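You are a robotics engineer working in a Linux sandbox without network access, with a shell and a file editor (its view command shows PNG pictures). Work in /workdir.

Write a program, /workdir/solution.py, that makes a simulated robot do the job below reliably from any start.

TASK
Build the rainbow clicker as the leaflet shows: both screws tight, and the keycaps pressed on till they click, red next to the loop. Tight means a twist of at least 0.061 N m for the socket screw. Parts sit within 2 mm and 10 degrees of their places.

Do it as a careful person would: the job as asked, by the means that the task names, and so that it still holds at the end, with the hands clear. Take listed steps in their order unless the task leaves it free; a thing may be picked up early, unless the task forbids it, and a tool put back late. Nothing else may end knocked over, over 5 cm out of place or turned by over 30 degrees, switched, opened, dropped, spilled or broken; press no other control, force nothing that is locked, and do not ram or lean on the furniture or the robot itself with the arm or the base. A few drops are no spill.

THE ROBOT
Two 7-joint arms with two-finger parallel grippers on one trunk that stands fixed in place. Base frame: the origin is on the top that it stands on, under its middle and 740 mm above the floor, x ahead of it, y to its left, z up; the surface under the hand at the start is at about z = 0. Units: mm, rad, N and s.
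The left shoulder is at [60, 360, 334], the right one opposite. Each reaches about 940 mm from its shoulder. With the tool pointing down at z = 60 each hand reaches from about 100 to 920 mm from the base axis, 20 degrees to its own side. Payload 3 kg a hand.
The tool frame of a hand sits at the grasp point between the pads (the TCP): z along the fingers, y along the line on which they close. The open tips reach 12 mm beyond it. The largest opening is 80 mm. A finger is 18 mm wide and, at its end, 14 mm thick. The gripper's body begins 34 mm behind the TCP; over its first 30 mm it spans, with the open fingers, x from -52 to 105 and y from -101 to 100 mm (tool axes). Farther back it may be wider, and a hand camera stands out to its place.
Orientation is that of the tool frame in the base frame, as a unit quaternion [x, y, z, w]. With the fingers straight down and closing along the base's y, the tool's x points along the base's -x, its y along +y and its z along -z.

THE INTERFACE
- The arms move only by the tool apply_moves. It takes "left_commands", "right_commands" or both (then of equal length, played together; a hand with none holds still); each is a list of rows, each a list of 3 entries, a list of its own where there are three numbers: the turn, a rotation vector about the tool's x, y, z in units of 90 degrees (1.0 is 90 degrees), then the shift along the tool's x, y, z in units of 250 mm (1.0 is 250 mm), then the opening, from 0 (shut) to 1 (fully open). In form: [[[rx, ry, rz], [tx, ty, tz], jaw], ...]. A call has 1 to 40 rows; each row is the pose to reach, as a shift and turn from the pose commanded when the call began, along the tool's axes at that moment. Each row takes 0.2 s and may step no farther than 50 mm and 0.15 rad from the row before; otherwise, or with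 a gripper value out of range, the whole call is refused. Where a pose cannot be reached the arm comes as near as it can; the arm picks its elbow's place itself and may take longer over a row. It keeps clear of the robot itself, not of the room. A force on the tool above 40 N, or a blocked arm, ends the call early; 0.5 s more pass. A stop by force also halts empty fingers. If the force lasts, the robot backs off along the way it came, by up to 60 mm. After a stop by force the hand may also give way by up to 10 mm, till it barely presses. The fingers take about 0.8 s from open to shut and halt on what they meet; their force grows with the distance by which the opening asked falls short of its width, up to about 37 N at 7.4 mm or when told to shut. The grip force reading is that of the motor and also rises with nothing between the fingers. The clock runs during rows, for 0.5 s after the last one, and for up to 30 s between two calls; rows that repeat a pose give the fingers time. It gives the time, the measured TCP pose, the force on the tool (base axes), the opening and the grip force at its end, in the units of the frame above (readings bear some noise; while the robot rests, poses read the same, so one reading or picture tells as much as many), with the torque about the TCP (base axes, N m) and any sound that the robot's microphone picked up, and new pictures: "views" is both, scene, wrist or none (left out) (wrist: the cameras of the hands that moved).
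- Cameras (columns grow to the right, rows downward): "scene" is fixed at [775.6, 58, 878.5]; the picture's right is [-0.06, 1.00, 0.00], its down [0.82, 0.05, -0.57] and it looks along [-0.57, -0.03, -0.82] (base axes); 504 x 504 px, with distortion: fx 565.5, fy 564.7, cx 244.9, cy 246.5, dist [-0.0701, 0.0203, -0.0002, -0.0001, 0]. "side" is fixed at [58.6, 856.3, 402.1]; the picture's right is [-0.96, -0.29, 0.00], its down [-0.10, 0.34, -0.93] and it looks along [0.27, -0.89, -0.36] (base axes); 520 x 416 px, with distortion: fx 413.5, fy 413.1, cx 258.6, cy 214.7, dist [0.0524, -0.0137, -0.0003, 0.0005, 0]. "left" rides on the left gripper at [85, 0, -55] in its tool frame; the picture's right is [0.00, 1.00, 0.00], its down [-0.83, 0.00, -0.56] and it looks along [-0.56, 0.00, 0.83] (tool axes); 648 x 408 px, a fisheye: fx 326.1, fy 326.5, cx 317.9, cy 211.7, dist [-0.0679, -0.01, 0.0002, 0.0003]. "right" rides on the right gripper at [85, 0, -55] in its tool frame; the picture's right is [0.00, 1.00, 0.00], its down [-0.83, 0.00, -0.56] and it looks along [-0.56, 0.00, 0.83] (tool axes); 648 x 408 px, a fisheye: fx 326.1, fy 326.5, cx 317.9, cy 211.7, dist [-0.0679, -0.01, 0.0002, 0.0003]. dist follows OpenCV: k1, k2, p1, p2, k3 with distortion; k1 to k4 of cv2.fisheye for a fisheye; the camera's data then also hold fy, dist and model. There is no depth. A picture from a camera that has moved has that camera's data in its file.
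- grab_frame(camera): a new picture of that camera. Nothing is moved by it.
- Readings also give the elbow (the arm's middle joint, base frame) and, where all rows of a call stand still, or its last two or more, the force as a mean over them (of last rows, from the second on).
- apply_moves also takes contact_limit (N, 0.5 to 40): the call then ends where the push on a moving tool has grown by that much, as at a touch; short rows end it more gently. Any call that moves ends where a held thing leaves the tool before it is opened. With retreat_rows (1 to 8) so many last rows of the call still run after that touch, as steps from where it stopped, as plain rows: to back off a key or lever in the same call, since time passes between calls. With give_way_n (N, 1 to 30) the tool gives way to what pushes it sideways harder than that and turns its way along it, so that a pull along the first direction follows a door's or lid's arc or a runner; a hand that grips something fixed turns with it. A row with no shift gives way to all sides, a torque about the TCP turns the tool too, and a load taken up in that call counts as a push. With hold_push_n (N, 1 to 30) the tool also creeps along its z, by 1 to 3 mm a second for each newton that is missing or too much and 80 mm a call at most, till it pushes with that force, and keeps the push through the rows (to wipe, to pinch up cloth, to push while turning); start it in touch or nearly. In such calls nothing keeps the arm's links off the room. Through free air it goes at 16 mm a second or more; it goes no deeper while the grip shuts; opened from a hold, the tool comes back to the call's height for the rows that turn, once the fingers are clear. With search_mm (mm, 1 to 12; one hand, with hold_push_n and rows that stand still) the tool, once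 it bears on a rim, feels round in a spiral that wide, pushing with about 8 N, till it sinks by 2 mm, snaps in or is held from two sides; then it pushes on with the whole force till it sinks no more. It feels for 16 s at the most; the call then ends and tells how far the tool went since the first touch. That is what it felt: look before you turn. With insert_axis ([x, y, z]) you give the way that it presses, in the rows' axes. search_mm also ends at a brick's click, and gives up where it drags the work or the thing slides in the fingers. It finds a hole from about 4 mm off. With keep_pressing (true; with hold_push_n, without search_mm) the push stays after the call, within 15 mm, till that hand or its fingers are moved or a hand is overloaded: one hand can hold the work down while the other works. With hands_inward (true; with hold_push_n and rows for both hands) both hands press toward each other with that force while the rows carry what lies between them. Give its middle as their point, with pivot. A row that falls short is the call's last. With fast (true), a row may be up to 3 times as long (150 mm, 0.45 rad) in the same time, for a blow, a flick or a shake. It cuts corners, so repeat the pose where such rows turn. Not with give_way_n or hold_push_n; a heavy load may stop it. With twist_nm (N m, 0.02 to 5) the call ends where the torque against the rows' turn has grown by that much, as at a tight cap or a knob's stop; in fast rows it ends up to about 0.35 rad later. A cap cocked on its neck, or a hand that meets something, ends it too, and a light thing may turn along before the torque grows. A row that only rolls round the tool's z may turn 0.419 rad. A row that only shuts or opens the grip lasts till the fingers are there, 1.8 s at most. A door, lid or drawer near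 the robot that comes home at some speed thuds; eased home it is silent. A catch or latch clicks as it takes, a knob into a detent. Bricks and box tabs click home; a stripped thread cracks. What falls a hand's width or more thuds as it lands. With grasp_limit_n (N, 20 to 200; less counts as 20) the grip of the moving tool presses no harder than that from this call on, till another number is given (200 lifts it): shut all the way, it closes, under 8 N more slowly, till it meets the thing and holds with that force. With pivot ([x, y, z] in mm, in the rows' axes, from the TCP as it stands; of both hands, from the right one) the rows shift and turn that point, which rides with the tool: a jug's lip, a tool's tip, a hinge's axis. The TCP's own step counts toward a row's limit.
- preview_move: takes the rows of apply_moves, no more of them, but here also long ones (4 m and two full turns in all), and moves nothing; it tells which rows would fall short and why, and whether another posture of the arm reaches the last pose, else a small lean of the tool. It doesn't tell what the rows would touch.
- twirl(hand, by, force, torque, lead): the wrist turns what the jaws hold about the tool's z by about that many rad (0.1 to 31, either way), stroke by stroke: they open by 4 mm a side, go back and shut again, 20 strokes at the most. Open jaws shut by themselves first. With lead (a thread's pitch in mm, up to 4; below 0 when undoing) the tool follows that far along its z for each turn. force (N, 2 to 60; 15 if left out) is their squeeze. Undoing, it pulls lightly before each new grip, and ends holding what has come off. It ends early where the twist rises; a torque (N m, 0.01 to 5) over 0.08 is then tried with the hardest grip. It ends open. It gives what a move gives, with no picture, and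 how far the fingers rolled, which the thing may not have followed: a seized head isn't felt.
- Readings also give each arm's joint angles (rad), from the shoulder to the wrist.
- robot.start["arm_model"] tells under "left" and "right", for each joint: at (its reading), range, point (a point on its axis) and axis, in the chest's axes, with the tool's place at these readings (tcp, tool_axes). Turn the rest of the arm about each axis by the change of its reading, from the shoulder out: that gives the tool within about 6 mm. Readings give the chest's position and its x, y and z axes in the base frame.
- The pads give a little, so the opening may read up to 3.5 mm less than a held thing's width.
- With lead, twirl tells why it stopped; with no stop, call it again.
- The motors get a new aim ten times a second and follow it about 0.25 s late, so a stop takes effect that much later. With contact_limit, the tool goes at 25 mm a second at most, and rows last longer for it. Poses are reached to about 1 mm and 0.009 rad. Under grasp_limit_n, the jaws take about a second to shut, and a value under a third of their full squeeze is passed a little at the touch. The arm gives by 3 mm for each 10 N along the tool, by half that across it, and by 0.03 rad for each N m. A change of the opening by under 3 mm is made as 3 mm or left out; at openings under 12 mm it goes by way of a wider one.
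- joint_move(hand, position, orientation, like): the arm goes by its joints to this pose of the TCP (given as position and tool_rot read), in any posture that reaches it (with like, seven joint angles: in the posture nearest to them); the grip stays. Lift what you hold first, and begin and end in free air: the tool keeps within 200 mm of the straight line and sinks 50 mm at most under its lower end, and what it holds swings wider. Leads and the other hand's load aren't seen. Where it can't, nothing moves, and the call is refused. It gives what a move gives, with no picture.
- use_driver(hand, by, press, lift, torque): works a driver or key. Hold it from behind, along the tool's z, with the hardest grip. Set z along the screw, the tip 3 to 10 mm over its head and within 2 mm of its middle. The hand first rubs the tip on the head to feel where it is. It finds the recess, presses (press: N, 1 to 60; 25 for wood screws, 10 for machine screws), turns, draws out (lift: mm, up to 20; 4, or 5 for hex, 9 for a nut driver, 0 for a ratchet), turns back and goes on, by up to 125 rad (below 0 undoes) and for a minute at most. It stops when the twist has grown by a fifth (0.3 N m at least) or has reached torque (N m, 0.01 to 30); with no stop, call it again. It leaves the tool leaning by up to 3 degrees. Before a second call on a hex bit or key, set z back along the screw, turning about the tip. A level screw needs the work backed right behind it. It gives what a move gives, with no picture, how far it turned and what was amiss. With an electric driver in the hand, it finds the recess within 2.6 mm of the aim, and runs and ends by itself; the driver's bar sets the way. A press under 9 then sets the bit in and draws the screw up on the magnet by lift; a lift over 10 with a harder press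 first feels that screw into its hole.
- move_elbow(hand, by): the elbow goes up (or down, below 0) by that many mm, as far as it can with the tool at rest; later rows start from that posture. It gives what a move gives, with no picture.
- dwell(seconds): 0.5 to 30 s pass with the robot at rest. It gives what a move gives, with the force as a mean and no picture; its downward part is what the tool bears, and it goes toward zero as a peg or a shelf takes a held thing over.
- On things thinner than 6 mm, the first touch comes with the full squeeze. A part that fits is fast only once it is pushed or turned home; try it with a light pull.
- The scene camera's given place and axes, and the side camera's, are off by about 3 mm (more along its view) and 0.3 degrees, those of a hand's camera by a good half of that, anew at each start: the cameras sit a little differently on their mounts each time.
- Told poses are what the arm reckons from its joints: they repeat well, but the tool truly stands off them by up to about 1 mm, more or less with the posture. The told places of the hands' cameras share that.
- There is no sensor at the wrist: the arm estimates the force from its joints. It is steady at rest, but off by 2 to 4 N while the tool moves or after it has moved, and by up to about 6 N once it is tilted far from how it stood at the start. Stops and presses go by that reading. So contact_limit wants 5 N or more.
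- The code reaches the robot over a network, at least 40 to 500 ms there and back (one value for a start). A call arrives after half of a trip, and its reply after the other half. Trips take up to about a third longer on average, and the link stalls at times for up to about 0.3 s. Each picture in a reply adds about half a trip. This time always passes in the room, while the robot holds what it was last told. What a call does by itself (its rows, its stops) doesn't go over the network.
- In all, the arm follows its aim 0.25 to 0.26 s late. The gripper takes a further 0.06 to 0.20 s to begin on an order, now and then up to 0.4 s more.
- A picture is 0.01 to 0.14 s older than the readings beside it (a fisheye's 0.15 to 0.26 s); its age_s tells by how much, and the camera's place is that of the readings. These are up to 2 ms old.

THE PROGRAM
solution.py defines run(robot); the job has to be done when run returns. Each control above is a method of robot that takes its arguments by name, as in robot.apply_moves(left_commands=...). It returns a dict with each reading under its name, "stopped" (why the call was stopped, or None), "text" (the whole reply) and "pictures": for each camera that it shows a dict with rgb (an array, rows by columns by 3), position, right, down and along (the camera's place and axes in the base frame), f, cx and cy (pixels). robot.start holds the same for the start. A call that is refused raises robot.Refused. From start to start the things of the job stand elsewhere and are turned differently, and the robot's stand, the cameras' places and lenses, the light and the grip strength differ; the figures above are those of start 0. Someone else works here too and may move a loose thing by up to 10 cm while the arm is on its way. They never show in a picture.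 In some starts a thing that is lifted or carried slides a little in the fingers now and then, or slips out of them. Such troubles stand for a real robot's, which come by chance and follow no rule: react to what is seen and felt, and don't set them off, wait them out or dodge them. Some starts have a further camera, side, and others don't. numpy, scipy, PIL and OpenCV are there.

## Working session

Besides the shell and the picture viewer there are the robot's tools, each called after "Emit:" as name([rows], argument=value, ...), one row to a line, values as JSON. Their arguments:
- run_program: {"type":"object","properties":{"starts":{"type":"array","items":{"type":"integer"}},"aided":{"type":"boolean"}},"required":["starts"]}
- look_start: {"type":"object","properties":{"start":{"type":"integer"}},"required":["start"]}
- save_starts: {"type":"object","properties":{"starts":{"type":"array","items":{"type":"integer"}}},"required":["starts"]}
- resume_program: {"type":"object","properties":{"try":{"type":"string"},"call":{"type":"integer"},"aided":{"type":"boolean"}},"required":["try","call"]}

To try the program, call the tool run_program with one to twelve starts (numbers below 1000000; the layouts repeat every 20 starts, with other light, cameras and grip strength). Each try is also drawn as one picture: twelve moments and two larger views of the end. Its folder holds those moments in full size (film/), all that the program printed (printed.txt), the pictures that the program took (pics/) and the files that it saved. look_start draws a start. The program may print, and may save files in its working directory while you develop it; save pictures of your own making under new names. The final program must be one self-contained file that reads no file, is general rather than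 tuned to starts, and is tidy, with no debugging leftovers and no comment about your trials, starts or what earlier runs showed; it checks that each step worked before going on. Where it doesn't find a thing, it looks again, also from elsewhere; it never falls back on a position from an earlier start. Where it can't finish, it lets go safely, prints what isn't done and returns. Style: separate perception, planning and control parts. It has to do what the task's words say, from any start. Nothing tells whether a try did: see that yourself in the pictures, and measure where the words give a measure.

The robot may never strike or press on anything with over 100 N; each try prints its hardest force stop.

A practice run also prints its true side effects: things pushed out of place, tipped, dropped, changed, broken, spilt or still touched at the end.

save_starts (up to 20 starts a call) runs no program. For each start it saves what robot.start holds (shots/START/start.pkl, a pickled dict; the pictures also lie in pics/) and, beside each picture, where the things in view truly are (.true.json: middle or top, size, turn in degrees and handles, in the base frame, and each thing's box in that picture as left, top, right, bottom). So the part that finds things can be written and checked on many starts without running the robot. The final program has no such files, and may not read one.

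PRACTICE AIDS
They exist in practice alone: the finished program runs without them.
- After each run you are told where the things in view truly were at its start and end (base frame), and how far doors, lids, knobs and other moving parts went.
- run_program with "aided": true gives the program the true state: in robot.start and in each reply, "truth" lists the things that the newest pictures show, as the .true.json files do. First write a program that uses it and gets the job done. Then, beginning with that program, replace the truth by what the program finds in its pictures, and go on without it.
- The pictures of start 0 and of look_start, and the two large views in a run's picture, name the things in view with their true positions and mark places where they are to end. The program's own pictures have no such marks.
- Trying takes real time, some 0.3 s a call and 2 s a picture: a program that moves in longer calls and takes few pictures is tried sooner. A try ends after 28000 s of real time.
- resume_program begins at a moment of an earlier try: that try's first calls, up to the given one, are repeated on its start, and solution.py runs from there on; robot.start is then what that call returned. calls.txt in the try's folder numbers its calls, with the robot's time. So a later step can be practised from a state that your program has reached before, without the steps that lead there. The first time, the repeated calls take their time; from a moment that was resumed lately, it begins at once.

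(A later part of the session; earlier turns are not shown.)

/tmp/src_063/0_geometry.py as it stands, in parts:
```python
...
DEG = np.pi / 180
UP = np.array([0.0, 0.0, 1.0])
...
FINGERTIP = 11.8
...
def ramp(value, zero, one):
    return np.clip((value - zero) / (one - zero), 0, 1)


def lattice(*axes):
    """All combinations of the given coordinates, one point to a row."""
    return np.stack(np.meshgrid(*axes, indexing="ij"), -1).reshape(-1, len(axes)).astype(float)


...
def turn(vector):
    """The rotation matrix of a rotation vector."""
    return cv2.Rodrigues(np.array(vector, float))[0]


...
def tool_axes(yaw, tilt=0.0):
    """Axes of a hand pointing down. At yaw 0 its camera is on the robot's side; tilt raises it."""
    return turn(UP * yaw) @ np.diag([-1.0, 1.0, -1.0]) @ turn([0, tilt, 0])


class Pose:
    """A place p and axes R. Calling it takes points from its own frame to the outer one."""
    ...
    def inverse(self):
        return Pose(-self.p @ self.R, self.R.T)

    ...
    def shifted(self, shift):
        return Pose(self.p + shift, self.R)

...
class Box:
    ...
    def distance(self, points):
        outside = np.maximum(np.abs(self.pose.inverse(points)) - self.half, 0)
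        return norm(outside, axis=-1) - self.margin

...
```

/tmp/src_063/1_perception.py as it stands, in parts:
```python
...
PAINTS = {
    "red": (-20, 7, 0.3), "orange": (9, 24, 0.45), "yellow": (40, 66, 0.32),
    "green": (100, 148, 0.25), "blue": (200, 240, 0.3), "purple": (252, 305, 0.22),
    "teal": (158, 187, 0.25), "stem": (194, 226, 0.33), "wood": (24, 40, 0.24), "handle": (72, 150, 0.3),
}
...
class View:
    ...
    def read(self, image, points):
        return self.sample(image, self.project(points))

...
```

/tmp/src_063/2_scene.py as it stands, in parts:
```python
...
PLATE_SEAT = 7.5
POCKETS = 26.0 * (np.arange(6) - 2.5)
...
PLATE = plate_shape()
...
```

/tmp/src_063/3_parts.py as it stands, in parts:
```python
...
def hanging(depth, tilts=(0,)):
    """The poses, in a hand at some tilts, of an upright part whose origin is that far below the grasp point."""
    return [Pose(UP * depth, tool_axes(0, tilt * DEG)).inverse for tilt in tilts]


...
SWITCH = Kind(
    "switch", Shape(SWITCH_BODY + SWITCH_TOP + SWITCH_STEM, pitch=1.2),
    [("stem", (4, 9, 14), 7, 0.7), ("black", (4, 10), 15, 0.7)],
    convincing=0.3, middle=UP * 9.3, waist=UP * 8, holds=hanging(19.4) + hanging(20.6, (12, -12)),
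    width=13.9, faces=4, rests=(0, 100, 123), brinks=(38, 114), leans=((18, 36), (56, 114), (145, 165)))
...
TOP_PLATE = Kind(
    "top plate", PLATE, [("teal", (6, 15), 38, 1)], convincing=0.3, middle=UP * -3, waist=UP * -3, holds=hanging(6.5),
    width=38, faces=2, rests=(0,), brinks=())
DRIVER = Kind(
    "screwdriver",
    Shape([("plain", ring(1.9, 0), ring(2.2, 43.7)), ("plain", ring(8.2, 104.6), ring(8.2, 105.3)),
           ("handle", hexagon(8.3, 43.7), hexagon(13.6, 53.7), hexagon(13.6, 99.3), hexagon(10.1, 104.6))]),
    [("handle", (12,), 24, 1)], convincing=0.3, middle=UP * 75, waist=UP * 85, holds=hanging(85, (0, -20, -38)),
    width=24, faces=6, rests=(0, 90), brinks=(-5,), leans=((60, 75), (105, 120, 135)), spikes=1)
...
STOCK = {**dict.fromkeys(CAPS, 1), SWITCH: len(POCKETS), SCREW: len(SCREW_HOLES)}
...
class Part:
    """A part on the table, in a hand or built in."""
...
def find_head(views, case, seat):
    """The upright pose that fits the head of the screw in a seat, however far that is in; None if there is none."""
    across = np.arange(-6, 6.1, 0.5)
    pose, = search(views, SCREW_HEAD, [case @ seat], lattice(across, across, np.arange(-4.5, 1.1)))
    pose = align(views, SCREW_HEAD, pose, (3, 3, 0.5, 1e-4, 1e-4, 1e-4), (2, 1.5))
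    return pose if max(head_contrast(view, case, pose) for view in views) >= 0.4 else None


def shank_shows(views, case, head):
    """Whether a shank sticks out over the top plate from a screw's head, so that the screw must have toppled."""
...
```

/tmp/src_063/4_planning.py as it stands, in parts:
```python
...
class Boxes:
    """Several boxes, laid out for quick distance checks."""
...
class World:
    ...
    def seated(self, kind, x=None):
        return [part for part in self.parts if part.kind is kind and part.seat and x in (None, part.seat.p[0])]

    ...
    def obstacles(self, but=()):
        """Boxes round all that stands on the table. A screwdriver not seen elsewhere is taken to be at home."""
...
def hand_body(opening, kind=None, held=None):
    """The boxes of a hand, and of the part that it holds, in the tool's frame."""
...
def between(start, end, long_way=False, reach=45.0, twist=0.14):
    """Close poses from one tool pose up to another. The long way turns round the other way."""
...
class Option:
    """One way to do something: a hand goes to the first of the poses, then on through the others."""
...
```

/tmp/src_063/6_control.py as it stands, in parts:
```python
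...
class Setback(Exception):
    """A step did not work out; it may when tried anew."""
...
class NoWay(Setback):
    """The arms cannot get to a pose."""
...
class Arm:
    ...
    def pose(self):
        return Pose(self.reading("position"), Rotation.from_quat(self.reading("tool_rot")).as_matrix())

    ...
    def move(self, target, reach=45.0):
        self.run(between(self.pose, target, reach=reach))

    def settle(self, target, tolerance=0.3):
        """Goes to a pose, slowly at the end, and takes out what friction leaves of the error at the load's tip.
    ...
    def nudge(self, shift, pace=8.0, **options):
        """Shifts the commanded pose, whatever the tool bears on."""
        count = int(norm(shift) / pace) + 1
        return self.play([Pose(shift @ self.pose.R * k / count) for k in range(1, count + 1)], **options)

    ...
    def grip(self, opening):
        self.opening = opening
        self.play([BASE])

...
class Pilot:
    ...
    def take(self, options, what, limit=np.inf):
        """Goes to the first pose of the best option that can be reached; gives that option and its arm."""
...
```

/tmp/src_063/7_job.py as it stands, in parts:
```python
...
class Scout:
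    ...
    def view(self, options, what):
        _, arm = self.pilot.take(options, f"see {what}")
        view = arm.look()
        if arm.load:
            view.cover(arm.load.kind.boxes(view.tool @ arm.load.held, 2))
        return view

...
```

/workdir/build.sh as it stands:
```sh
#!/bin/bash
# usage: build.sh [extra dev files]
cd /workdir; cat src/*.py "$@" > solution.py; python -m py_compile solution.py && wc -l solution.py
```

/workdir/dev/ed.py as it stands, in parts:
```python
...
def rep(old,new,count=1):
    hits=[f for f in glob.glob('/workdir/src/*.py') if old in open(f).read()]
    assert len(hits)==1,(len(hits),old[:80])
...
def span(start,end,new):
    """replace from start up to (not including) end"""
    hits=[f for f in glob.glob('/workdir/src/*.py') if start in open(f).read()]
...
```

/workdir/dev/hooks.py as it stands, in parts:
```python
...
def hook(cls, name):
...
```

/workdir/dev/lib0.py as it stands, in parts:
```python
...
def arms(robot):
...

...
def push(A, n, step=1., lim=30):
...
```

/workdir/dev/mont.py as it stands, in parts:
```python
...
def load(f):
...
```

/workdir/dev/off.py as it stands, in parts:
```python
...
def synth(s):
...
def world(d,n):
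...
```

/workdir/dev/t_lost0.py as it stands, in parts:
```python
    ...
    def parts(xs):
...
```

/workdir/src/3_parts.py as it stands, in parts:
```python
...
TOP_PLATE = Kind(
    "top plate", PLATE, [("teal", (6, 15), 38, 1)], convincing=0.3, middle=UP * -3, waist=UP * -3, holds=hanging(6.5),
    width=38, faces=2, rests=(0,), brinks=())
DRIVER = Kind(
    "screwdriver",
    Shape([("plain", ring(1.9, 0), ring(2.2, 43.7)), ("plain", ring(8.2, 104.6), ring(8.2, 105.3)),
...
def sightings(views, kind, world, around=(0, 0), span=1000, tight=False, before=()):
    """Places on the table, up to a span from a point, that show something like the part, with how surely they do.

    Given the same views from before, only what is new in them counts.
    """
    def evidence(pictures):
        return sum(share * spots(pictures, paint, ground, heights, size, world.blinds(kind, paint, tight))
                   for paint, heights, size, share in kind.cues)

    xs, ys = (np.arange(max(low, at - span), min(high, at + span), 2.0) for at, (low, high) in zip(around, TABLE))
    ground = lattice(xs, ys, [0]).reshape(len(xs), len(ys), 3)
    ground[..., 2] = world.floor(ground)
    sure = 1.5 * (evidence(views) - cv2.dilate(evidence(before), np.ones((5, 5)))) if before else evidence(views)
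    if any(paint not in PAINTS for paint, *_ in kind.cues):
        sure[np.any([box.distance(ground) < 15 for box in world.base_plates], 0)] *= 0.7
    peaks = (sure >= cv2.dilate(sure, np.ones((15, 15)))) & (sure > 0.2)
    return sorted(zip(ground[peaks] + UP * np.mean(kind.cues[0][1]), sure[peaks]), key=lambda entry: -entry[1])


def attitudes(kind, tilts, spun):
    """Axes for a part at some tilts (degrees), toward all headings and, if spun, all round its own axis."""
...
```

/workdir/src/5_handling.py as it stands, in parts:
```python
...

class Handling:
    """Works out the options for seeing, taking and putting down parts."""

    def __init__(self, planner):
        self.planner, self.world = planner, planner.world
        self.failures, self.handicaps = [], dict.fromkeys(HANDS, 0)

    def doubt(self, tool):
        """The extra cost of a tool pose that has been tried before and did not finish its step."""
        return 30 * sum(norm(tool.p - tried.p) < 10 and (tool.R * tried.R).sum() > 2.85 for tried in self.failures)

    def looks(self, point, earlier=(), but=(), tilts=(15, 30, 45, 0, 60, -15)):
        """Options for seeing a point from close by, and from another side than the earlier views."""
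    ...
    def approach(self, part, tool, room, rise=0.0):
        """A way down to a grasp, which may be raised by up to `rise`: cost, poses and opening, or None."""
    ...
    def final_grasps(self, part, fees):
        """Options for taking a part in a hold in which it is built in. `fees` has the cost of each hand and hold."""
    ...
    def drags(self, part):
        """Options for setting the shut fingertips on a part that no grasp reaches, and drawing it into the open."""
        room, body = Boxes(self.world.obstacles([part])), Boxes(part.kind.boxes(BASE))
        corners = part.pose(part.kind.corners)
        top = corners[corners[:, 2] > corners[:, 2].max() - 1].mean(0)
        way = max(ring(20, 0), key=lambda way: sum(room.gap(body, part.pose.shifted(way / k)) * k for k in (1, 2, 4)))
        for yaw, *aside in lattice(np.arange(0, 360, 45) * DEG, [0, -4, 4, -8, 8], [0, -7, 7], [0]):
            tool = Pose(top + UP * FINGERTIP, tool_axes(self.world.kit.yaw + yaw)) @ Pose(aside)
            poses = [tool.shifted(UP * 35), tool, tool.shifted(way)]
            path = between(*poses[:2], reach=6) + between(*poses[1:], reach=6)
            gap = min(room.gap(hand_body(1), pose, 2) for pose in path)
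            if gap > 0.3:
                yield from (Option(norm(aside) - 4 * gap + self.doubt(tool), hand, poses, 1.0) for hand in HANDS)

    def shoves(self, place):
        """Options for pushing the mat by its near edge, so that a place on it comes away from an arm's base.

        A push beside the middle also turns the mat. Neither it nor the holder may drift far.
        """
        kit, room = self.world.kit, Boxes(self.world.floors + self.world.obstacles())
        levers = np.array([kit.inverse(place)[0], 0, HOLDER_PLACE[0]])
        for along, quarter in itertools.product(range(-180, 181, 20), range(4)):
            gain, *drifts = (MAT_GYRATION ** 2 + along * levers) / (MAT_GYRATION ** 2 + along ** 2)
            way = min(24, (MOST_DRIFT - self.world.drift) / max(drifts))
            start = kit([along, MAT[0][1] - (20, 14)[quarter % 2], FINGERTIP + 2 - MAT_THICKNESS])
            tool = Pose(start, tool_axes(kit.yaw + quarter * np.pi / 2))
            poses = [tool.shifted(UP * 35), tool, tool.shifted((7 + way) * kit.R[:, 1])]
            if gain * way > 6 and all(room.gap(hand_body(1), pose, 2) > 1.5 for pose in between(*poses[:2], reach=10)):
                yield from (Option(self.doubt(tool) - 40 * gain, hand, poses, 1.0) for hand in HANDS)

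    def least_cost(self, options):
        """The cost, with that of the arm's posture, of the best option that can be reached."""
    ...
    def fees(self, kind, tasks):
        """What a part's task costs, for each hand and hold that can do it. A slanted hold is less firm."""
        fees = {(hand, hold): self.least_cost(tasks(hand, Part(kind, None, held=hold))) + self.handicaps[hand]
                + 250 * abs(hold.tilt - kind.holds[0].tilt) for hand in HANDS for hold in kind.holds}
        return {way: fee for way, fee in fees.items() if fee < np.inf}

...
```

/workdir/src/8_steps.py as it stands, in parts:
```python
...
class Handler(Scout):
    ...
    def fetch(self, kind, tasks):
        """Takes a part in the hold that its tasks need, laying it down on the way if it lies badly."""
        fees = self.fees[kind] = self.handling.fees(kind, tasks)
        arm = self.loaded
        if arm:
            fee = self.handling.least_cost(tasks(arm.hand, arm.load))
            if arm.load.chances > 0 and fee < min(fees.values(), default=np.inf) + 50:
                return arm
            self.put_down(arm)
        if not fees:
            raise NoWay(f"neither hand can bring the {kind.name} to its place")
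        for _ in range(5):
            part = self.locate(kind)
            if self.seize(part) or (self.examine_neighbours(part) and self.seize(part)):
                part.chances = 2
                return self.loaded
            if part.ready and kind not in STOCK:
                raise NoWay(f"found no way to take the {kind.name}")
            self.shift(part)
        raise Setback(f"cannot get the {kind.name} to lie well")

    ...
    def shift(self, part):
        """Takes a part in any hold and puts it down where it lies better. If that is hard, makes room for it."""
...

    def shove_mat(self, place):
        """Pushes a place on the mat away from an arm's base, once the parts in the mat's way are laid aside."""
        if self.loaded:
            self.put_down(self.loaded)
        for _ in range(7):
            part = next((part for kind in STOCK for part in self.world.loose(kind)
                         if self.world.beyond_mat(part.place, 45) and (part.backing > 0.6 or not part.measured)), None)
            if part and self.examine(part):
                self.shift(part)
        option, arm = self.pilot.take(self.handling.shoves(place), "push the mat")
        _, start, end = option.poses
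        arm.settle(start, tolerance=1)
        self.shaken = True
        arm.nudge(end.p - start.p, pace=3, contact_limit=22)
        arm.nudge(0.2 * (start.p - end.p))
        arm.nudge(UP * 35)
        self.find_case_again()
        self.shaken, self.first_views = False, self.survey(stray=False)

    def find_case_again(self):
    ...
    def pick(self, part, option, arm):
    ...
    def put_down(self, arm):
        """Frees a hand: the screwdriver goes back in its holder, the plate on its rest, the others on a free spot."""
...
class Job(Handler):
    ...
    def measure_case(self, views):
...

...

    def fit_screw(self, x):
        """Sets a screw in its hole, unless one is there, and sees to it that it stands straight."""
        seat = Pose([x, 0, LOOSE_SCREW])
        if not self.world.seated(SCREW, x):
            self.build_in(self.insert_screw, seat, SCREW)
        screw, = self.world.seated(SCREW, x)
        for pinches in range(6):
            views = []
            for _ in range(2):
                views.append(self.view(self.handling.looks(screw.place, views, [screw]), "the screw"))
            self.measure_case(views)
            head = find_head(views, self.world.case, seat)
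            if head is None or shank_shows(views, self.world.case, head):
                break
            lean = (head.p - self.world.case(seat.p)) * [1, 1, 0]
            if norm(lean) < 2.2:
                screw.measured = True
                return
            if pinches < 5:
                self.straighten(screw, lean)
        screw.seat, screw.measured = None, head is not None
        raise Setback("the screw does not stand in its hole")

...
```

```bash
cd /workdir && cat dev/ed.py && cat dev/topple.py && python - <<'E'
import sys; sys.path.insert(0,'dev'); from ed import *
rep('''    if any(paint not in PAINTS for paint, *_ in kind.cues):
        sure[np.any([box.distance(ground) < 15 for box in world.base_plates], 0)] *= 0.7
    peaks = (sure >= cv2.dilate(sure, np.ones((15, 15)))) & (sure > 0.2)
''','''    peaks = (sure >= cv2.dilate(sure, np.ones((15, 15)))) & (sure > 0.2)
    sure *= 1 - 0.55 * ramp(world.floors[1].distance(ground), 230, 400)
    if not before and any(paint not in PAINTS for paint, *_ in kind.cues):
        sure[np.any([box.distance(ground) < 15 for box in world.base_plates], 0)] *= 0.7
''')
rep('''    Given the same views from before, only what is new in them counts.
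''','''    Given the same views from before, only what is new in them counts. Places far from the mat count less.
''')
rep('''    "top plate", PLATE, [("teal", (6, 15), 38, 1)], convincing=0.3, middle=UP * -3, waist=UP * -3, holds=hanging(6.5),
    width=38, faces=2, rests=(0,), brinks=())
''','''    "top plate", PLATE, [("teal", (6, 15), 38, 1)], convincing=0.3, middle=UP * -3, waist=UP * -3,
    holds=[Pose([along, 0, 0]) @ hold for along in (0, -30, 30, -70, 70, -92, 92) for hold in hanging(6.5)],
    width=38, faces=2, rests=(0,), brinks=())
''')
rep('''        """What a part's task costs, for each hand and hold that can do it. A slanted hold is less firm."""
        fees = {(hand, hold): self.least_cost(tasks(hand, Part(kind, None, held=hold))) + self.handicaps[hand]
                + 250 * abs(hold.tilt - kind.holds[0].tilt) for hand in HANDS for hold in kind.holds}
''','''        """What a part's task costs, for each hand and hold that can do it. A slanted or lopsided hold is less firm."""
        fees = {(hand, hold): self.least_cost(tasks(hand, Part(kind, None, held=hold))) + self.handicaps[hand]
                + 250 * abs(hold.tilt - kind.holds[0].tilt) + 0.5 * abs(hold(kind.waist)[0])
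                for hand in HANDS for hold in kind.holds}
''')
rep('''    def shoves(self, place):
''','''    def slides(self, plate):
        """Options for pushing the top plate along the case, till an end sticks out where the fingers have room."""
        kit, room = self.world.kit, Boxes(self.world.floors + self.world.obstacles([plate]))
        for along, aside, quarter in lattice([-104, 104], [0, -10, 10, -20, 20], range(4)):
            end = plate.pose([along, aside, -4])
            ahead = kit.R[:, 0] * np.sign((plate.place - end) @ kit.R[:, 0])
            way = max(12, 39 - (plate.place - kit.p) @ ahead)
            start = end + UP * FINGERTIP - (21 if quarter % 2 else 15) * ahead
            tool = Pose(start, tool_axes(kit.yaw + quarter * np.pi / 2))
            poses = [tool.shifted(UP * 35), tool, tool.shifted((6 + way) * ahead)]
            gap = passage(poses, room)
            if gap > 0.3:
                yield from (Option(way + abs(aside) - 4 * gap + self.doubt(tool), hand, poses, 1.0) for hand in HANDS)

    def shoves(self, place):
''')
rep('''            path = between(*poses[:2], reach=6) + between(*poses[1:], reach=6)
            gap = min(room.gap(hand_body(1), pose, 2) for pose in path)
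''','''            gap = passage(poses, room)
''')
rep('''class Handling:
''','''def passage(poses, room):
    """The least room, up to 2 mm, that a shut hand has on its way through some poses."""
    return min(room.gap(hand_body(1), pose, 2) for ends in zip(poses, poses[1:]) for pose in between(*ends, reach=6))


class Handling:
''')
rep('''            if part.ready and kind not in STOCK:
                raise NoWay(f"found no way to take the {kind.name}")
            self.shift(part)
''','''            if part.ready and kind is DRIVER:
                raise NoWay(f"found no way to take the {kind.name}")
            if kind is TOP_PLATE:
                part.pose = part.pose.shifted(0.85 * self.push(self.handling.slides(part), "the top plate"))
            else:
                self.shift(part)
''')
rep('''        option, arm = self.pilot.take(self.handling.shoves(place), "push the mat")
        _, start, end = option.poses
        arm.settle(start, tolerance=1)
        self.shaken = True
        arm.nudge(end.p - start.p, pace=3, contact_limit=22)
        arm.nudge(0.2 * (start.p - end.p))
        arm.nudge(UP * 35)
        self.find_case_again()
''','''        self.push(self.handling.shoves(place), "the mat")
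        self.find_case_again()
''')
rep('''    def shove_mat(self, place):
''','''    def push(self, options, what):
        """Pushes something sideways with the shut fingertips; gives the way that they were sent."""
        option, arm = self.pilot.take(options, f"push {what}")
        _, start, end = option.poses
        arm.settle(start, tolerance=1)
        self.shaken = True
        arm.nudge(end.p - start.p, pace=3, contact_limit=22)
        arm.nudge(0.2 * (start.p - end.p))
        arm.nudge(UP * 35)
        return end.p - start.p

    def shove_mat(self, place):
''')
span('''        for pinches in range(6):
            views = []''','''            lean = (head.p''','''        for pinches in range(6):
            head = self.spot_head(screw, seat)
            if head is None:
                break
''')
rep('''        screw.seat, screw.measured = None, head is not None
''','''        screw.seat, screw.measured = None, True
''')
rep('''    def fit_screw(self, x):
''','''    def spot_head(self, screw, seat):
        """The pose of the head of a screw that stands in its hole; None if it has toppled or is not to be seen."""
        views = []
        while len(views) < 4:
            for _ in range(2):
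                views.append(self.view(self.handling.looks(screw.place, views, [screw]), "the screw"))
            self.measure_case(views[-2:])
            if head := find_head(views[-2:], self.world.case, seat):
                return None if shank_shows(views[-2:], self.world.case, head) else head
        return None

    def fit_screw(self, x):
''')
E
sed -n '/def spot_head/,/def measure_tip/p' src/8_steps.py; awk 'length>120' src/*.py; grep -n "def finger_boxes" -A14 src/0_geometry.py; grep -n "^LEVEL\|^FREE\|^FROM_AFAR" src/*.py; sed -n '/^def sweep/,/^def /p' src/1_perception.py
```

```text
import glob
def rep(old,new,count=1):
    hits=[f for f in glob.glob('/workdir/src/*.py') if old in open(f).read()]
    assert len(hits)==1,(len(hits),old[:80])
    s=open(hits[0]).read();assert count==0 or s.count(old)==count,(s.count(old),old[:80]);open(hits[0],'w').write(s.replace(old,new))
def span(start,end,new):
    """replace from start up to (not including) end"""
    hits=[f for f in glob.glob('/workdir/src/*.py') if start in open(f).read()]
    assert len(hits)==1,(len(hits),start)
    s=open(hits[0]).read();assert s.count(start)==1,start;a=s.index(start);b=s.index(end,a+len(start)) if end else len(s);open(hits[0],'w').write(s[:a]+new+s[b:])
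# practice only: lets the screws go beside their holes, to exercise the recovery
@hook(Job, 'steps')
def _(f, s):
    steps = list(f(s)); return steps[:3] + steps[8:11]
@hook(Handler, 'feel_in')
def _(f, s, arm, tool, **k):
    if arm.load.kind is SCREW:
        key = ('top', len(s.world.seated(SCREW))); _S[key] = _S.get(key, 0) + 1
        if _S[key] <= 1:
            rng = np.random.default_rng(int(abs(tool.p[0]) * 1000)); a = rng.uniform(0, 6.3); d = np.array([np.cos(a), np.sin(a), 0]) * rng.uniform(3.5, 7)
            log('TOPPLE', d); arm.settle(tool.shifted(d + UP * 4.5)); return
    return f(s, arm, tool, **k)
    def spot_head(self, screw, seat):
        """The pose of the head of a screw that stands in its hole; None if it has toppled or is not to be seen."""
        views = []
        while len(views) < 4:
            for _ in range(2):
                views.append(self.view(self.handling.looks(screw.place, views, [screw]), "the screw"))
            self.measure_case(views[-2:])
            if head := find_head(views[-2:], self.world.case, seat):
                return None if shank_shows(views[-2:], self.world.case, head) else head
        return None

    def fit_screw(self, x):
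        """Sets a screw in its hole, unless one is there, and sees to it that it stands straight."""
        seat = Pose([x, 0, LOOSE_SCREW])
        if not self.world.seated(SCREW, x):
            self.build_in(self.insert_screw, seat, SCREW)
        screw, = self.world.seated(SCREW, x)
        for pinches in range(6):
            head = self.spot_head(screw, seat)
            if head is None:
                break
            lean = (head.p - self.world.case(seat.p)) * [1, 1, 0]
            if norm(lean) < 2.2:
                screw.measured = True
                return
            if pinches < 5:
                self.straighten(screw, lean)
        screw.seat, screw.measured = None, True
        raise Setback("the screw does not stand in its hole")

    def measure_tip(self, arm, tool, spot):
148:def finger_boxes(tool, opening):
149-    boxes = []
150-    for side in (-1, 1):
151-        inner = side * opening / 2
152-        boxes += [Box(tool, (-9, inner, -8), (9, inner + side * 14, FINGERTIP)),
153-                  Box(tool, (-10, inner + side * 5, -19), (10, inner + side * 21, -2)),
154-                  Box(tool, (-10.5, inner + side * 5, -33), (10.5, inner + side * 27, -13))]
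155-    return boxes
156-
157-
158-def palm_box(tool):
159-    return Box(tool, (-19, -101, -62), (19, 101, -32), 1)
160-
161-
src/1_perception.py:296:FREE = (3, 3, 3, 0.3, 0.3, 0.3)
src/1_perception.py:297:LEVEL = (3, 3, 0.01, 1e-4, 1e-4, 0.3)
src/1_perception.py:299:FROM_AFAR = (12, 10, 8, 6, 4, 3, 2, 2)
def sweep(views, shape, pose, span=12.0):
    """Slides a level shape by up to `span`, and turns it a little, to where its lines lie best on edges."""
    for step, count in ((1.5, int(span / 1.5)), (0.5, 3)):
        across = step * np.arange(-count, count + 1)
        trials = lattice(across, across, step / 100 * np.arange(-4, 5))
        merits = -1e-3 * norm(trials, axis=1)
        for view in views:
            lines = list(shape.lines(view, pose, shape.hulls(view, pose)))
            points, normals = (np.vstack([line[k] for line in lines]) for k in (1, 3))
            size = 1 + 2 * int(step * view.scale(pose(points)).max() / 2 + 0.3)
            edges = np.array([cv2.dilate(one, np.ones((size, size))) for one in np.float32(view.edges)]) * view.clear
            for batch in np.array_split(np.arange(len(trials)), len(trials) // 1000 + 1):
                moved = points + trials[batch, None] * [1, 1, 0] + trials[batch, None, 2:] * cross(UP, points)
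                pixels = np.clip(np.int32(np.round(view.project(pose(moved)))), 0, np.array(edges.shape[:0:-1]) - 1)
                merits[batch] += edges[edge_layers(normals), pixels[..., 1], pixels[..., 0]] @ view.scale(pose(points))
        x, y, angle = trials[merits.argmax()]
        pose = pose.nudged([x, y, 0, 0, 0, angle])
    return pose
```

```bash
cd /workdir && grep -h "screw_lean" runs/05[79]_*/log.txt | wc -l; grep "screw_lean.*None" runs/05[79]_*/log.txt runs/06*/log.txt | cut -c1-150; cat > dev/plate.py <<'E'
# practice only: lets the top plate fall at several places, to exercise the recovery
@hook(Job, 'steps')
def _(f, s):
    steps = list(f(s)); k = int(abs(s.arms['left'].pose.p[0]) * 10) % 4
    rng = np.random.default_rng(int(abs(s.arms['left'].pose.p[0]) * 1000))
    def again(y):
        def step():
            if _S.get('round') != y:
                _S['round'] = _S['drop'] = y; _S['turn'] = rng.uniform(-3, 3)
                for p in s.world.seated(TOP_PLATE): p.seat, p.flat, p.measured = None, True, True
            steps[8][1]()
        return 'plate', step
    ys = [45 + rng.uniform(-2, 2), rng.uniform(26, 41), rng.uniform(49, 70), rng.uniform(3, 26), rng.uniform(-45, -25)]
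    return steps[:8] + [again(float(y)) for y in rng.permutation(ys)]
@hook(Handler, 'feel_in')
def _(f, s, arm, tool, **k):
    if arm.load.kind is TOP_PLATE and _S.get('drop') is not None:
        y, _S['drop'] = _S['drop'], None
        arm.move(tool.shifted(UP * 28)); t = tool.shifted(UP * 28 + y * s.world.kit.R[:, 1]); arm.move(Pose(t.p, turn(UP * _S['turn'] * DEG) @ t.R))
        log('DROP', y, _S['turn']); arm.grip(50.0); raise Setback('forced drop')
    return f(s, arm, tool, **k)
E
cat > /tmp/a.py <<'E'
exec(open('/workdir/dev/off.py').read())
for s in (19,13,4):
  w,H=synth(s);w.parts=[p for p in w.parts if p.kind is not SWITCH]
  for x in POCKETS: w.parts.append(Part(SWITCH,w.case@Pose([x,0,-5]),seat=Pose([x,0,-5])))
  p=w.parts[0];t=time.time();fees=H.fees(TOP_PLATE,partial(H.placings,Pose(UP*PLATE_SEAT),26,fuss=45));print(s,[round(f) for f in fees.values()],time.time()-t)
  for x,y,z,r in [(0,90,15,0),(0,45,6,0),(39,45,6,0),(-39,45,6,0),(51,45,6,0),(0,39,10.5,-14),(39,39,10.5,-14),(0,30,16,-28),(0,55,11,14),(0,0,23.5,0),(0,10,35.6,0),(0,-45,6,0),(39,-45,6,0)]:
    p.pose=w.kit@Pose([x,y,z],turn([r*DEG,0,0]));t=time.time()
    G=sorted(H.final_grasps(p,fees),key=lambda o:o.cost);S=sorted(H.slides(p),key=lambda o:o.cost)
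    print((x,y,z,r),len(G),G and (round(G[0].cost),p.pose.inverse(G[0].poses[1].p).round()),round(H.least_cost(G),0),'|',len(S),S and (round(S[0].cost),w.kit.inverse(S[0].poses[1].p).round(),w.kit.inverse(S[0].poses[2].p).round()),round(H.least_cost(S),0),round(time.time()-t,1))
E
python /tmp/a.py
```

```text
66
runs/059_start279/log.txt: 586.4     screw_lean [65] None TRUE [-6.7 -0.9  1.8] y-89.0 t75
runs/059_start279/log.txt: 593.5     screw_lean [66] None TRUE [-6.7 -0.9  1.8] y-89.0 t75
runs/059_start279/log.txt: 597.1     screw_lean [67] None TRUE [-6.7 -0.9  1.8] y-89.0 t75
runs/061_start0/log.txt: 586.4     screw_lean [63] None TRUE [5.4 8.5 2.4] y-8.0 t80
runs/061_start0/log.txt: 590.5     screw_lean [64] None TRUE [5.4 8.5 2.4] y-8.0 t80
runs/061_start0/log.txt: 594.0     screw_lean [65] None TRUE [5.4 8.5 2.4] y-8.0 t80
runs/061_start0/log.txt: 602.8     screw_lean [66] None TRUE [5.4 8.5 2.4] y-8.0 t80
runs/061_start0/log.txt: 607.6     screw_lean [67] None TRUE [5.4 8.5 2.4] y-8.0 t80
runs/061_start0/log.txt: 615.3     screw_lean [68] None TRUE [5.4 8.5 2.4] y-8.0 t80
runs/061_start0/log.txt: 619.0     screw_lean [69] None TRUE [5.4 8.5 2.4] y-8.0 t80
runs/061_start0/log.txt: 640.0     screw_lean [71, 72] None TRUE [5.4 8.2 2.4] y-8.0 t80
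runs/061_start0/log.txt: 649.1     screw_lean [73] None TRUE [5.4 8.2 2.4] y-8.0 t80
runs/061_start0/log.txt: 669.8     screw_lean [75, 76] None TRUE [5.4 8.  2.4] y-8.0 t80
runs/061_start0/log.txt: 678.9     screw_lean [77] None TRUE [5.4 8.  2.4] y-8.0 t80
runs/061_start0/log.txt: 685.7     screw_lean [78] None TRUE [5.4 8.  2.4] y-8.0 t80
runs/061_start0/log.txt: 696.1     screw_lean [80, 81] None TRUE [5.5 8.6 2.4] y-8.0 t80
runs/061_start0/log.txt: 705.4     screw_lean [82] None TRUE [5.5 8.6 2.4] y-8.0 t80
runs/061_start0/log.txt: 712.4     screw_lean [83] None TRUE [5.5 8.6 2.4] y-8.0 t80
runs/061_start0/log.txt: 722.6     screw_lean [85, 86] None TRUE [5.5 8.3 2.4] y-8.0 t80
runs/061_start0/log.txt: 731.7     screw_lean [87] None TRUE [5.5 8.3 2.4] y-8.0 t80
runs/061_start0/log.txt: 738.5     screw_lean [88] None TRUE [5.5 8.3 2.4] y-8.0 t80
runs/061_start0/log.txt: 748.8     screw_lean [90, 91] None TRUE [5.5 8.3 2.4] y-8.0 t80
runs/061_start0/log.txt: 758.0     screw_lean [92] None TRUE [5.5 8.3 2.4] y-8.0 t80
runs/061_start0/log.txt: 778.5     screw_lean [94, 95] None TRUE [5.4 7.9 2.4] y-8.0 t80
runs/061_start0/log.txt: 787.7     screw_lean [96] None TRUE [5.4 7.9 2.4] y-8.0 t80
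runs/061_start0/log.txt: 794.5     screw_lean [97] None TRUE [5.4 7.9 2.4] y-8.0 t80
runs/061_start1/log.txt: 455.6     screw_lean [55, 56] None TRUE [  0.1 -26.    6.6] y18.0 t123
runs/061_start1/log.txt: 461.4     screw_lean [57] None TRUE [  0.1 -26.    6.6] y18.0 t123
runs/061_start1/log.txt: 465.5     screw_lean [58] None TRUE [  0.1 -26.    6.6] y18.0 t123
runs/061_start1/log.txt: 468.6     screw_lean [59] None TRUE [  0.1 -26.    6.6] y18.0 t123
runs/061_start1/log.txt: 472.7     screw_lean [60] None TRUE [  0.1 -26.    6.6] y18.0 t123
runs/061_start1/log.txt: 479.9     screw_lean [61] None TRUE [  0.1 -26.    6.6] y18.0 t123
runs/061_start1/log.txt: 486.5     screw_lean [62] None TRUE [  0.1 -26.    6.6] y18.0 t123
runs/061_start1/log.txt: 489.6     screw_lean [63] None TRUE [  0.1 -26.    6.6] y18.0 t123
runs/061_start1/log.txt: 494.2     screw_lean [64] None TRUE [  0.1 -26.    6.6] y18.0 t123
runs/061_start1/log.txt: 709.7     screw_lean [88] None TRUE [ 45.   -7.  -21.4] y134.0 t80
runs/061_start1/log.txt: 716.8     screw_lean [89] None TRUE [ 45.   -7.  -21.4] y134.0 t80
runs/061_start1/log.txt: 720.4     screw_lean [90] None TRUE [ 45.   -7.  -21.4] y134.0 t80
runs/061_start1/log.txt: 725.2     screw_lean [91] None TRUE [ 45.   -7.  -21.4] y134.0 t80
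runs/061_start1/log.txt: 730.1     screw_lean [92] None TRUE [ 45.   -7.  -21.4] y134.0 t80
runs/061_start1/log.txt: 734.1     screw_lean [93] None TRUE [ 45.   -7.  -21.4] y134.0 t80
runs/061_start1/log.txt: 738.1     screw_lean [94] None TRUE [ 45.   -7.  -21.4] y134.0 t80
runs/061_start1/log.txt: 745.4     screw_lean [95] None TRUE [ 45.   -7.  -21.4] y134.0 t80
runs/061_start14/log.txt: 294.8     screw_lean [37, 38] None TRUE [-18.3  14.9 -15.7] y150.0 t180
runs/061_start14/log.txt: 306.0     screw_lean [39] None TRUE [-18.3  14.9 -15.7] y150.0 t180
runs/061_start14/log.txt: 317.4     screw_lean [40] None TRUE [-18.3  14.9 -15.7] y150.0 t180
runs/061_start14/log.txt: 324.0     screw_lean [41] None TRUE [-18.3  14.9 -15.7] y150.0 t180
runs/061_start14/log.txt: 345.8     screw_lean [42] None TRUE [-18.3  14.9 -15.7] y150.0 t180
runs/061_start7/log.txt: 296.4     screw_lean [37, 38] None TRUE [-35.7  10.  -21. ] y136.0 t80
runs/061_start7/log.txt: 300.2     screw_lean [39] None TRUE [-35.7  10.  -21. ] y136.0 t80
runs/061_start7/log.txt: 304.4     screw_lean [40] None TRUE [-35.7  10.  -21. ] y136.0 t80
runs/061_start7/log.txt: 307.9     screw_lean [41] None TRUE [-35.7  10.  -21. ] y136.0 t80
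runs/061_start7/log.txt: 315.6     screw_lean [42] None TRUE [-35.7  10.  -21. ] y136.0 t80
19 [0, 19, 13, 48, 31, 69, 41, -2, 11, 15, 29, 40, 38, 54] 0.12026453018188477
(0, 90, 15, 0) 28 (0, array([0., 0., 6.])) 5.0 | 66 (31, array([-119.,   90.,   23.]), array([-74.,  90.,  23.])) 33.0 0.1
(0, 45, 6, 0) 0 [] inf | 56 (31, array([-125.,   45.,   14.]), array([-80.,  45.,  14.])) 31.0 0.2
(39, 45, 6, 0) 4 (47, array([92., -0.,  6.])) 51.0 | 20 (4, array([-86.,  45.,  14.]), array([-68.,  45.,  14.])) 5.0 0.2
(-39, 45, 6, 0) 4 (47, array([-92.,   0.,   6.])) 48.0 | 20 (4, array([80., 45., 14.]), array([62., 45., 14.])) 8.0 0.2
(51, 45, 6, 0) 0 [] inf | 20 (4, array([-74.,  45.,  14.]), array([-56.,  45.,  14.])) 6.0 0.2
(0, 39, 10.5, -14) 0 [] inf | 56 (31, array([-125.,   38.,   18.]), array([-80.,  38.,  18.])) 31.0 0.2
(39, 39, 10.5, -14) 0 [] inf | 24 (4, array([-86.,  38.,  18.]), array([-68.,  38.,  18.])) 5.0 0.2
(0, 30, 16, -28) 0 [] inf | 40 (41, array([-125.,   37.,   20.]), array([-80.,  37.,  20.])) 41.0 0.2
(0, 55, 11, 14) 0 [] inf | 72 (31, array([-119.,   56.,   19.]), array([-74.,  56.,  19.])) 32.0 0.2
(0, 0, 23.5, 0) 28 (4, array([0., 0., 6.])) 11.0 | 16 (51, array([-125.,  -20.,   31.]), array([-80., -20.,  31.])) 51.0 0.2
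(0, 10, 35.6, 0) 28 (0, array([0., 0., 6.])) 6.0 | 80 (32, array([-125.,   10.,   43.]), array([-80.,  10.,  43.])) 32.0 0.2
(0, -45, 6, 0) 0 [] inf | 40 (31, array([-125.,  -45.,   14.]), array([-80., -45.,  14.])) 31.0 0.2
(39, -45, 6, 0) 0 [] inf | 32 (4, array([-86., -45.,  14.]), array([-68., -45.,  14.])) 7.0 0.2
13 [-9, 6, 9, 26, 32, 39, 46, 23, 38, 40, 58, 64, 57, 77] 0.18788743019104004
(0, 90, 15, 0) 28 (0, array([0., 0., 6.])) 3.0 | 66 (31, array([-119.,   90.,   23.]), array([-74.,  90.,  23.])) 32.0 0.1
(0, 45, 6, 0) 0 [] inf | 56 (31, array([-125.,   45.,   14.]), array([-80.,  45.,  14.])) 34.0 0.2
(39, 45, 6, 0) 4 (54, array([92.,  0.,  6.])) 71.0 | 20 (4, array([-86.,  45.,  14.]), array([-68.,  45.,  14.])) 5.0 0.2
(-39, 45, 6, 0) 4 (54, array([-92.,  -0.,   6.])) 59.0 | 20 (4, array([80., 45., 14.]), array([62., 45., 14.])) 13.0 0.3
(51, 45, 6, 0) 0 [] inf | 16 (4, array([-74.,  45.,  14.]), array([-56.,  45.,  14.])) 4.0 0.2
(0, 39, 10.5, -14) 0 [] inf | 56 (31, array([125.,  38.,  18.]), array([80., 38., 18.])) 34.0 0.2
(39, 39, 10.5, -14) 0 [] inf | 20 (4, array([-86.,  38.,  18.]), array([-68.,  38.,  18.])) 5.0 0.2
(0, 30, 16, -28) 0 [] inf | 40 (41, array([-125.,   37.,   20.]), array([-80.,  37.,  20.])) 44.0 0.2
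(0, 55, 11, 14) 0 [] inf | 72 (31, array([-119.,   56.,   19.]), array([-74.,  56.,  19.])) 33.0 0.1
(0, 0, 23.5, 0) 28 (4, array([0., 0., 6.])) 4.0 | 14 (51, array([-125.,  -20.,   31.]), array([-80., -20.,  31.])) 54.0 0.2
(0, 10, 35.6, 0) 28 (0, array([0., 0., 6.])) 0.0 | 78 (32, array([-125.,   10.,   43.]), array([-80.,  10.,  43.])) 34.0 0.1
(0, -45, 6, 0) 0 [] inf | 32 (31, array([-125.,  -45.,   14.]), array([-80., -45.,  14.])) 36.0 0.2
(39, -45, 6, 0) 0 [] inf | 32 (4, array([-86., -45.,  14.]), array([-68., -45.,  14.])) 7.0 0.2
4 [-5, 12, 9, 34, 26, 47, 37, 3, 15, 22, 32, 58, 42, 69] 0.13183808326721191
(0, 90, 15, 0) 28 (0, array([0., 0., 6.])) 2.0 | 66 (31, array([-119.,   90.,   23.]), array([-74.,  90.,  23.])) 33.0 0.1
(0, 45, 6, 0) 0 [] inf | 56 (31, array([-125.,   45.,   14.]), array([-80.,  45.,  14.])) 33.0 0.2
(39, 45, 6, 0) 4 (49, array([92.,  0.,  6.])) 51.0 | 20 (4, array([-86.,  45.,  14.]), array([-68.,  45.,  14.])) 9.0 0.2
(-39, 45, 6, 0) 4 (48, array([-92.,   0.,   6.])) 56.0 | 20 (4, array([80., 45., 14.]), array([62., 45., 14.])) 4.0 0.2
(51, 45, 6, 0) 0 [] inf | 20 (4, array([-74.,  45.,  14.]), array([-56.,  45.,  14.])) 9.0 0.2
(0, 39, 10.5, -14) 0 [] inf | 56 (31, array([-125.,   38.,   18.]), array([-80.,  38.,  18.])) 33.0 0.2
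(39, 39, 10.5, -14) 0 [] inf | 16 (4, array([-86.,  38.,  18.]), array([-68.,  38.,  18.])) 8.0 0.2
(0, 30, 16, -28) 0 [] inf | 40 (41, array([-125.,   37.,   20.]), array([-80.,  37.,  20.])) 43.0 0.2
(0, 55, 11, 14) 0 [] inf | 72 (31, array([-119.,   56.,   19.]), array([-74.,  56.,  19.])) 33.0 0.2
(0, 0, 23.5, 0) 28 (4, array([0., 0., 6.])) 9.0 | 16 (51, array([-125.,  -20.,   31.]), array([-80., -20.,  31.])) 53.0 0.2
(0, 10, 35.6, 0) 28 (0, array([0., 0., 6.])) 3.0 | 80 (32, array([-125.,   10.,   43.]), array([-80.,  10.,  43.])) 33.0 0.2
(0, -45, 6, 0) 0 [] inf | 56 (31, array([-125.,  -45.,   14.]), array([-80., -45.,  14.])) 35.0 0.2
(39, -45, 6, 0) 4 (48, array([92.,  0.,  6.])) 48.0 | 56 (4, array([-86., -45.,  14.]), array([-68., -45.,  14.])) 11.0 0.2
```

```bash
cd /workdir && python - <<'E'
import sys; sys.path.insert(0,'dev'); from ed import *
rep(' + 0.5 * abs(hold(kind.waist)[0])',' + abs(hold(kind.waist)[0])')
rep('for along in (0, -30, 30, -70, 70, -92, 92) for','for along in (0, -35, 35, -70, 70, -92, 92) for')
span('''    def slides(self, plate):''','''    def shoves(self''','''    def edge_grasps(self, plate):
        """Options for taking the top plate anywhere along its edges with an upright hand, however it leans."""
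        room = Boxes(self.world.floors + self.world.obstacles([plate]))
        for along, turned in lattice(np.linspace(-94, 94, 21), [0, np.pi]):
            low = plate.pose(lattice([along], [-19, 19], [-6]))[:, 2].min()
            tool = Pose([*plate.pose([along, 0, -3])[:2], low + FINGERTIP], tool_axes(plate.pose.yaw + turned))
            if way := self.approach(plate, tool, room, rise=3):
                yield from (Option(way[0] + 0.2 * abs(along), hand, *way[1:]) for hand in HANDS)

    def slides(self, plate):
        """Options for pushing the top plate along the case, best toward the end where the mat is free of fixtures."""
        kit, room = self.world.kit, Boxes(self.world.floors + self.world.obstacles([plate]))
        free = kit.R[:, 0] * np.sign(kit.inverse(plate.place)[1])
        for along, aside, quarter in lattice([-104, 104], [0, -10, 10, -20, 20], range(4)):
            end = plate.pose([along, aside, -4])
            ahead = free * np.sign((plate.place - end) @ free)
            start = end + UP * FINGERTIP - (21 if quarter % 2 else 15) * ahead
            tool = Pose(start, tool_axes(kit.yaw + quarter * np.pi / 2))
            poses = [tool.shifted(UP * 35), tool, tool.shifted(45 * ahead)]
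            if (gap := passage(poses, room)) > 0.3:
                cost = abs(aside) - 40 * ahead @ free - 4 * gap + self.doubt(tool)
                yield from (Option(cost, hand, poses, 1.0) for hand in HANDS)

''')
rep('''                part.pose = part.pose.shifted(0.85 * self.push(self.handling.slides(part), "the top plate"))
''','''                self.free_plate(part)
''')
rep('''    def push(self, options, what):
''','''    def free_plate(self, plate):
        """Lays a top plate that has fallen back on its rest. If the fingers have no room, pushes it into the open."""
        try:
            way = self.pilot.take(self.handling.edge_grasps(plate), "get at the top plate")
        except NoWay:
            plate.pose = plate.pose.shifted(0.85 * self.push(self.handling.slides(plate), "the top plate"))
            return
        self.pick(plate, *way)
        self.put_down(self.loaded)

    def push(self, options, what):
''')
E
awk 'length>120' src/*.py; ./build.sh dev/hooks.py dev/plate.py; python -c "import solution"
```

```text
3193 solution.py
```

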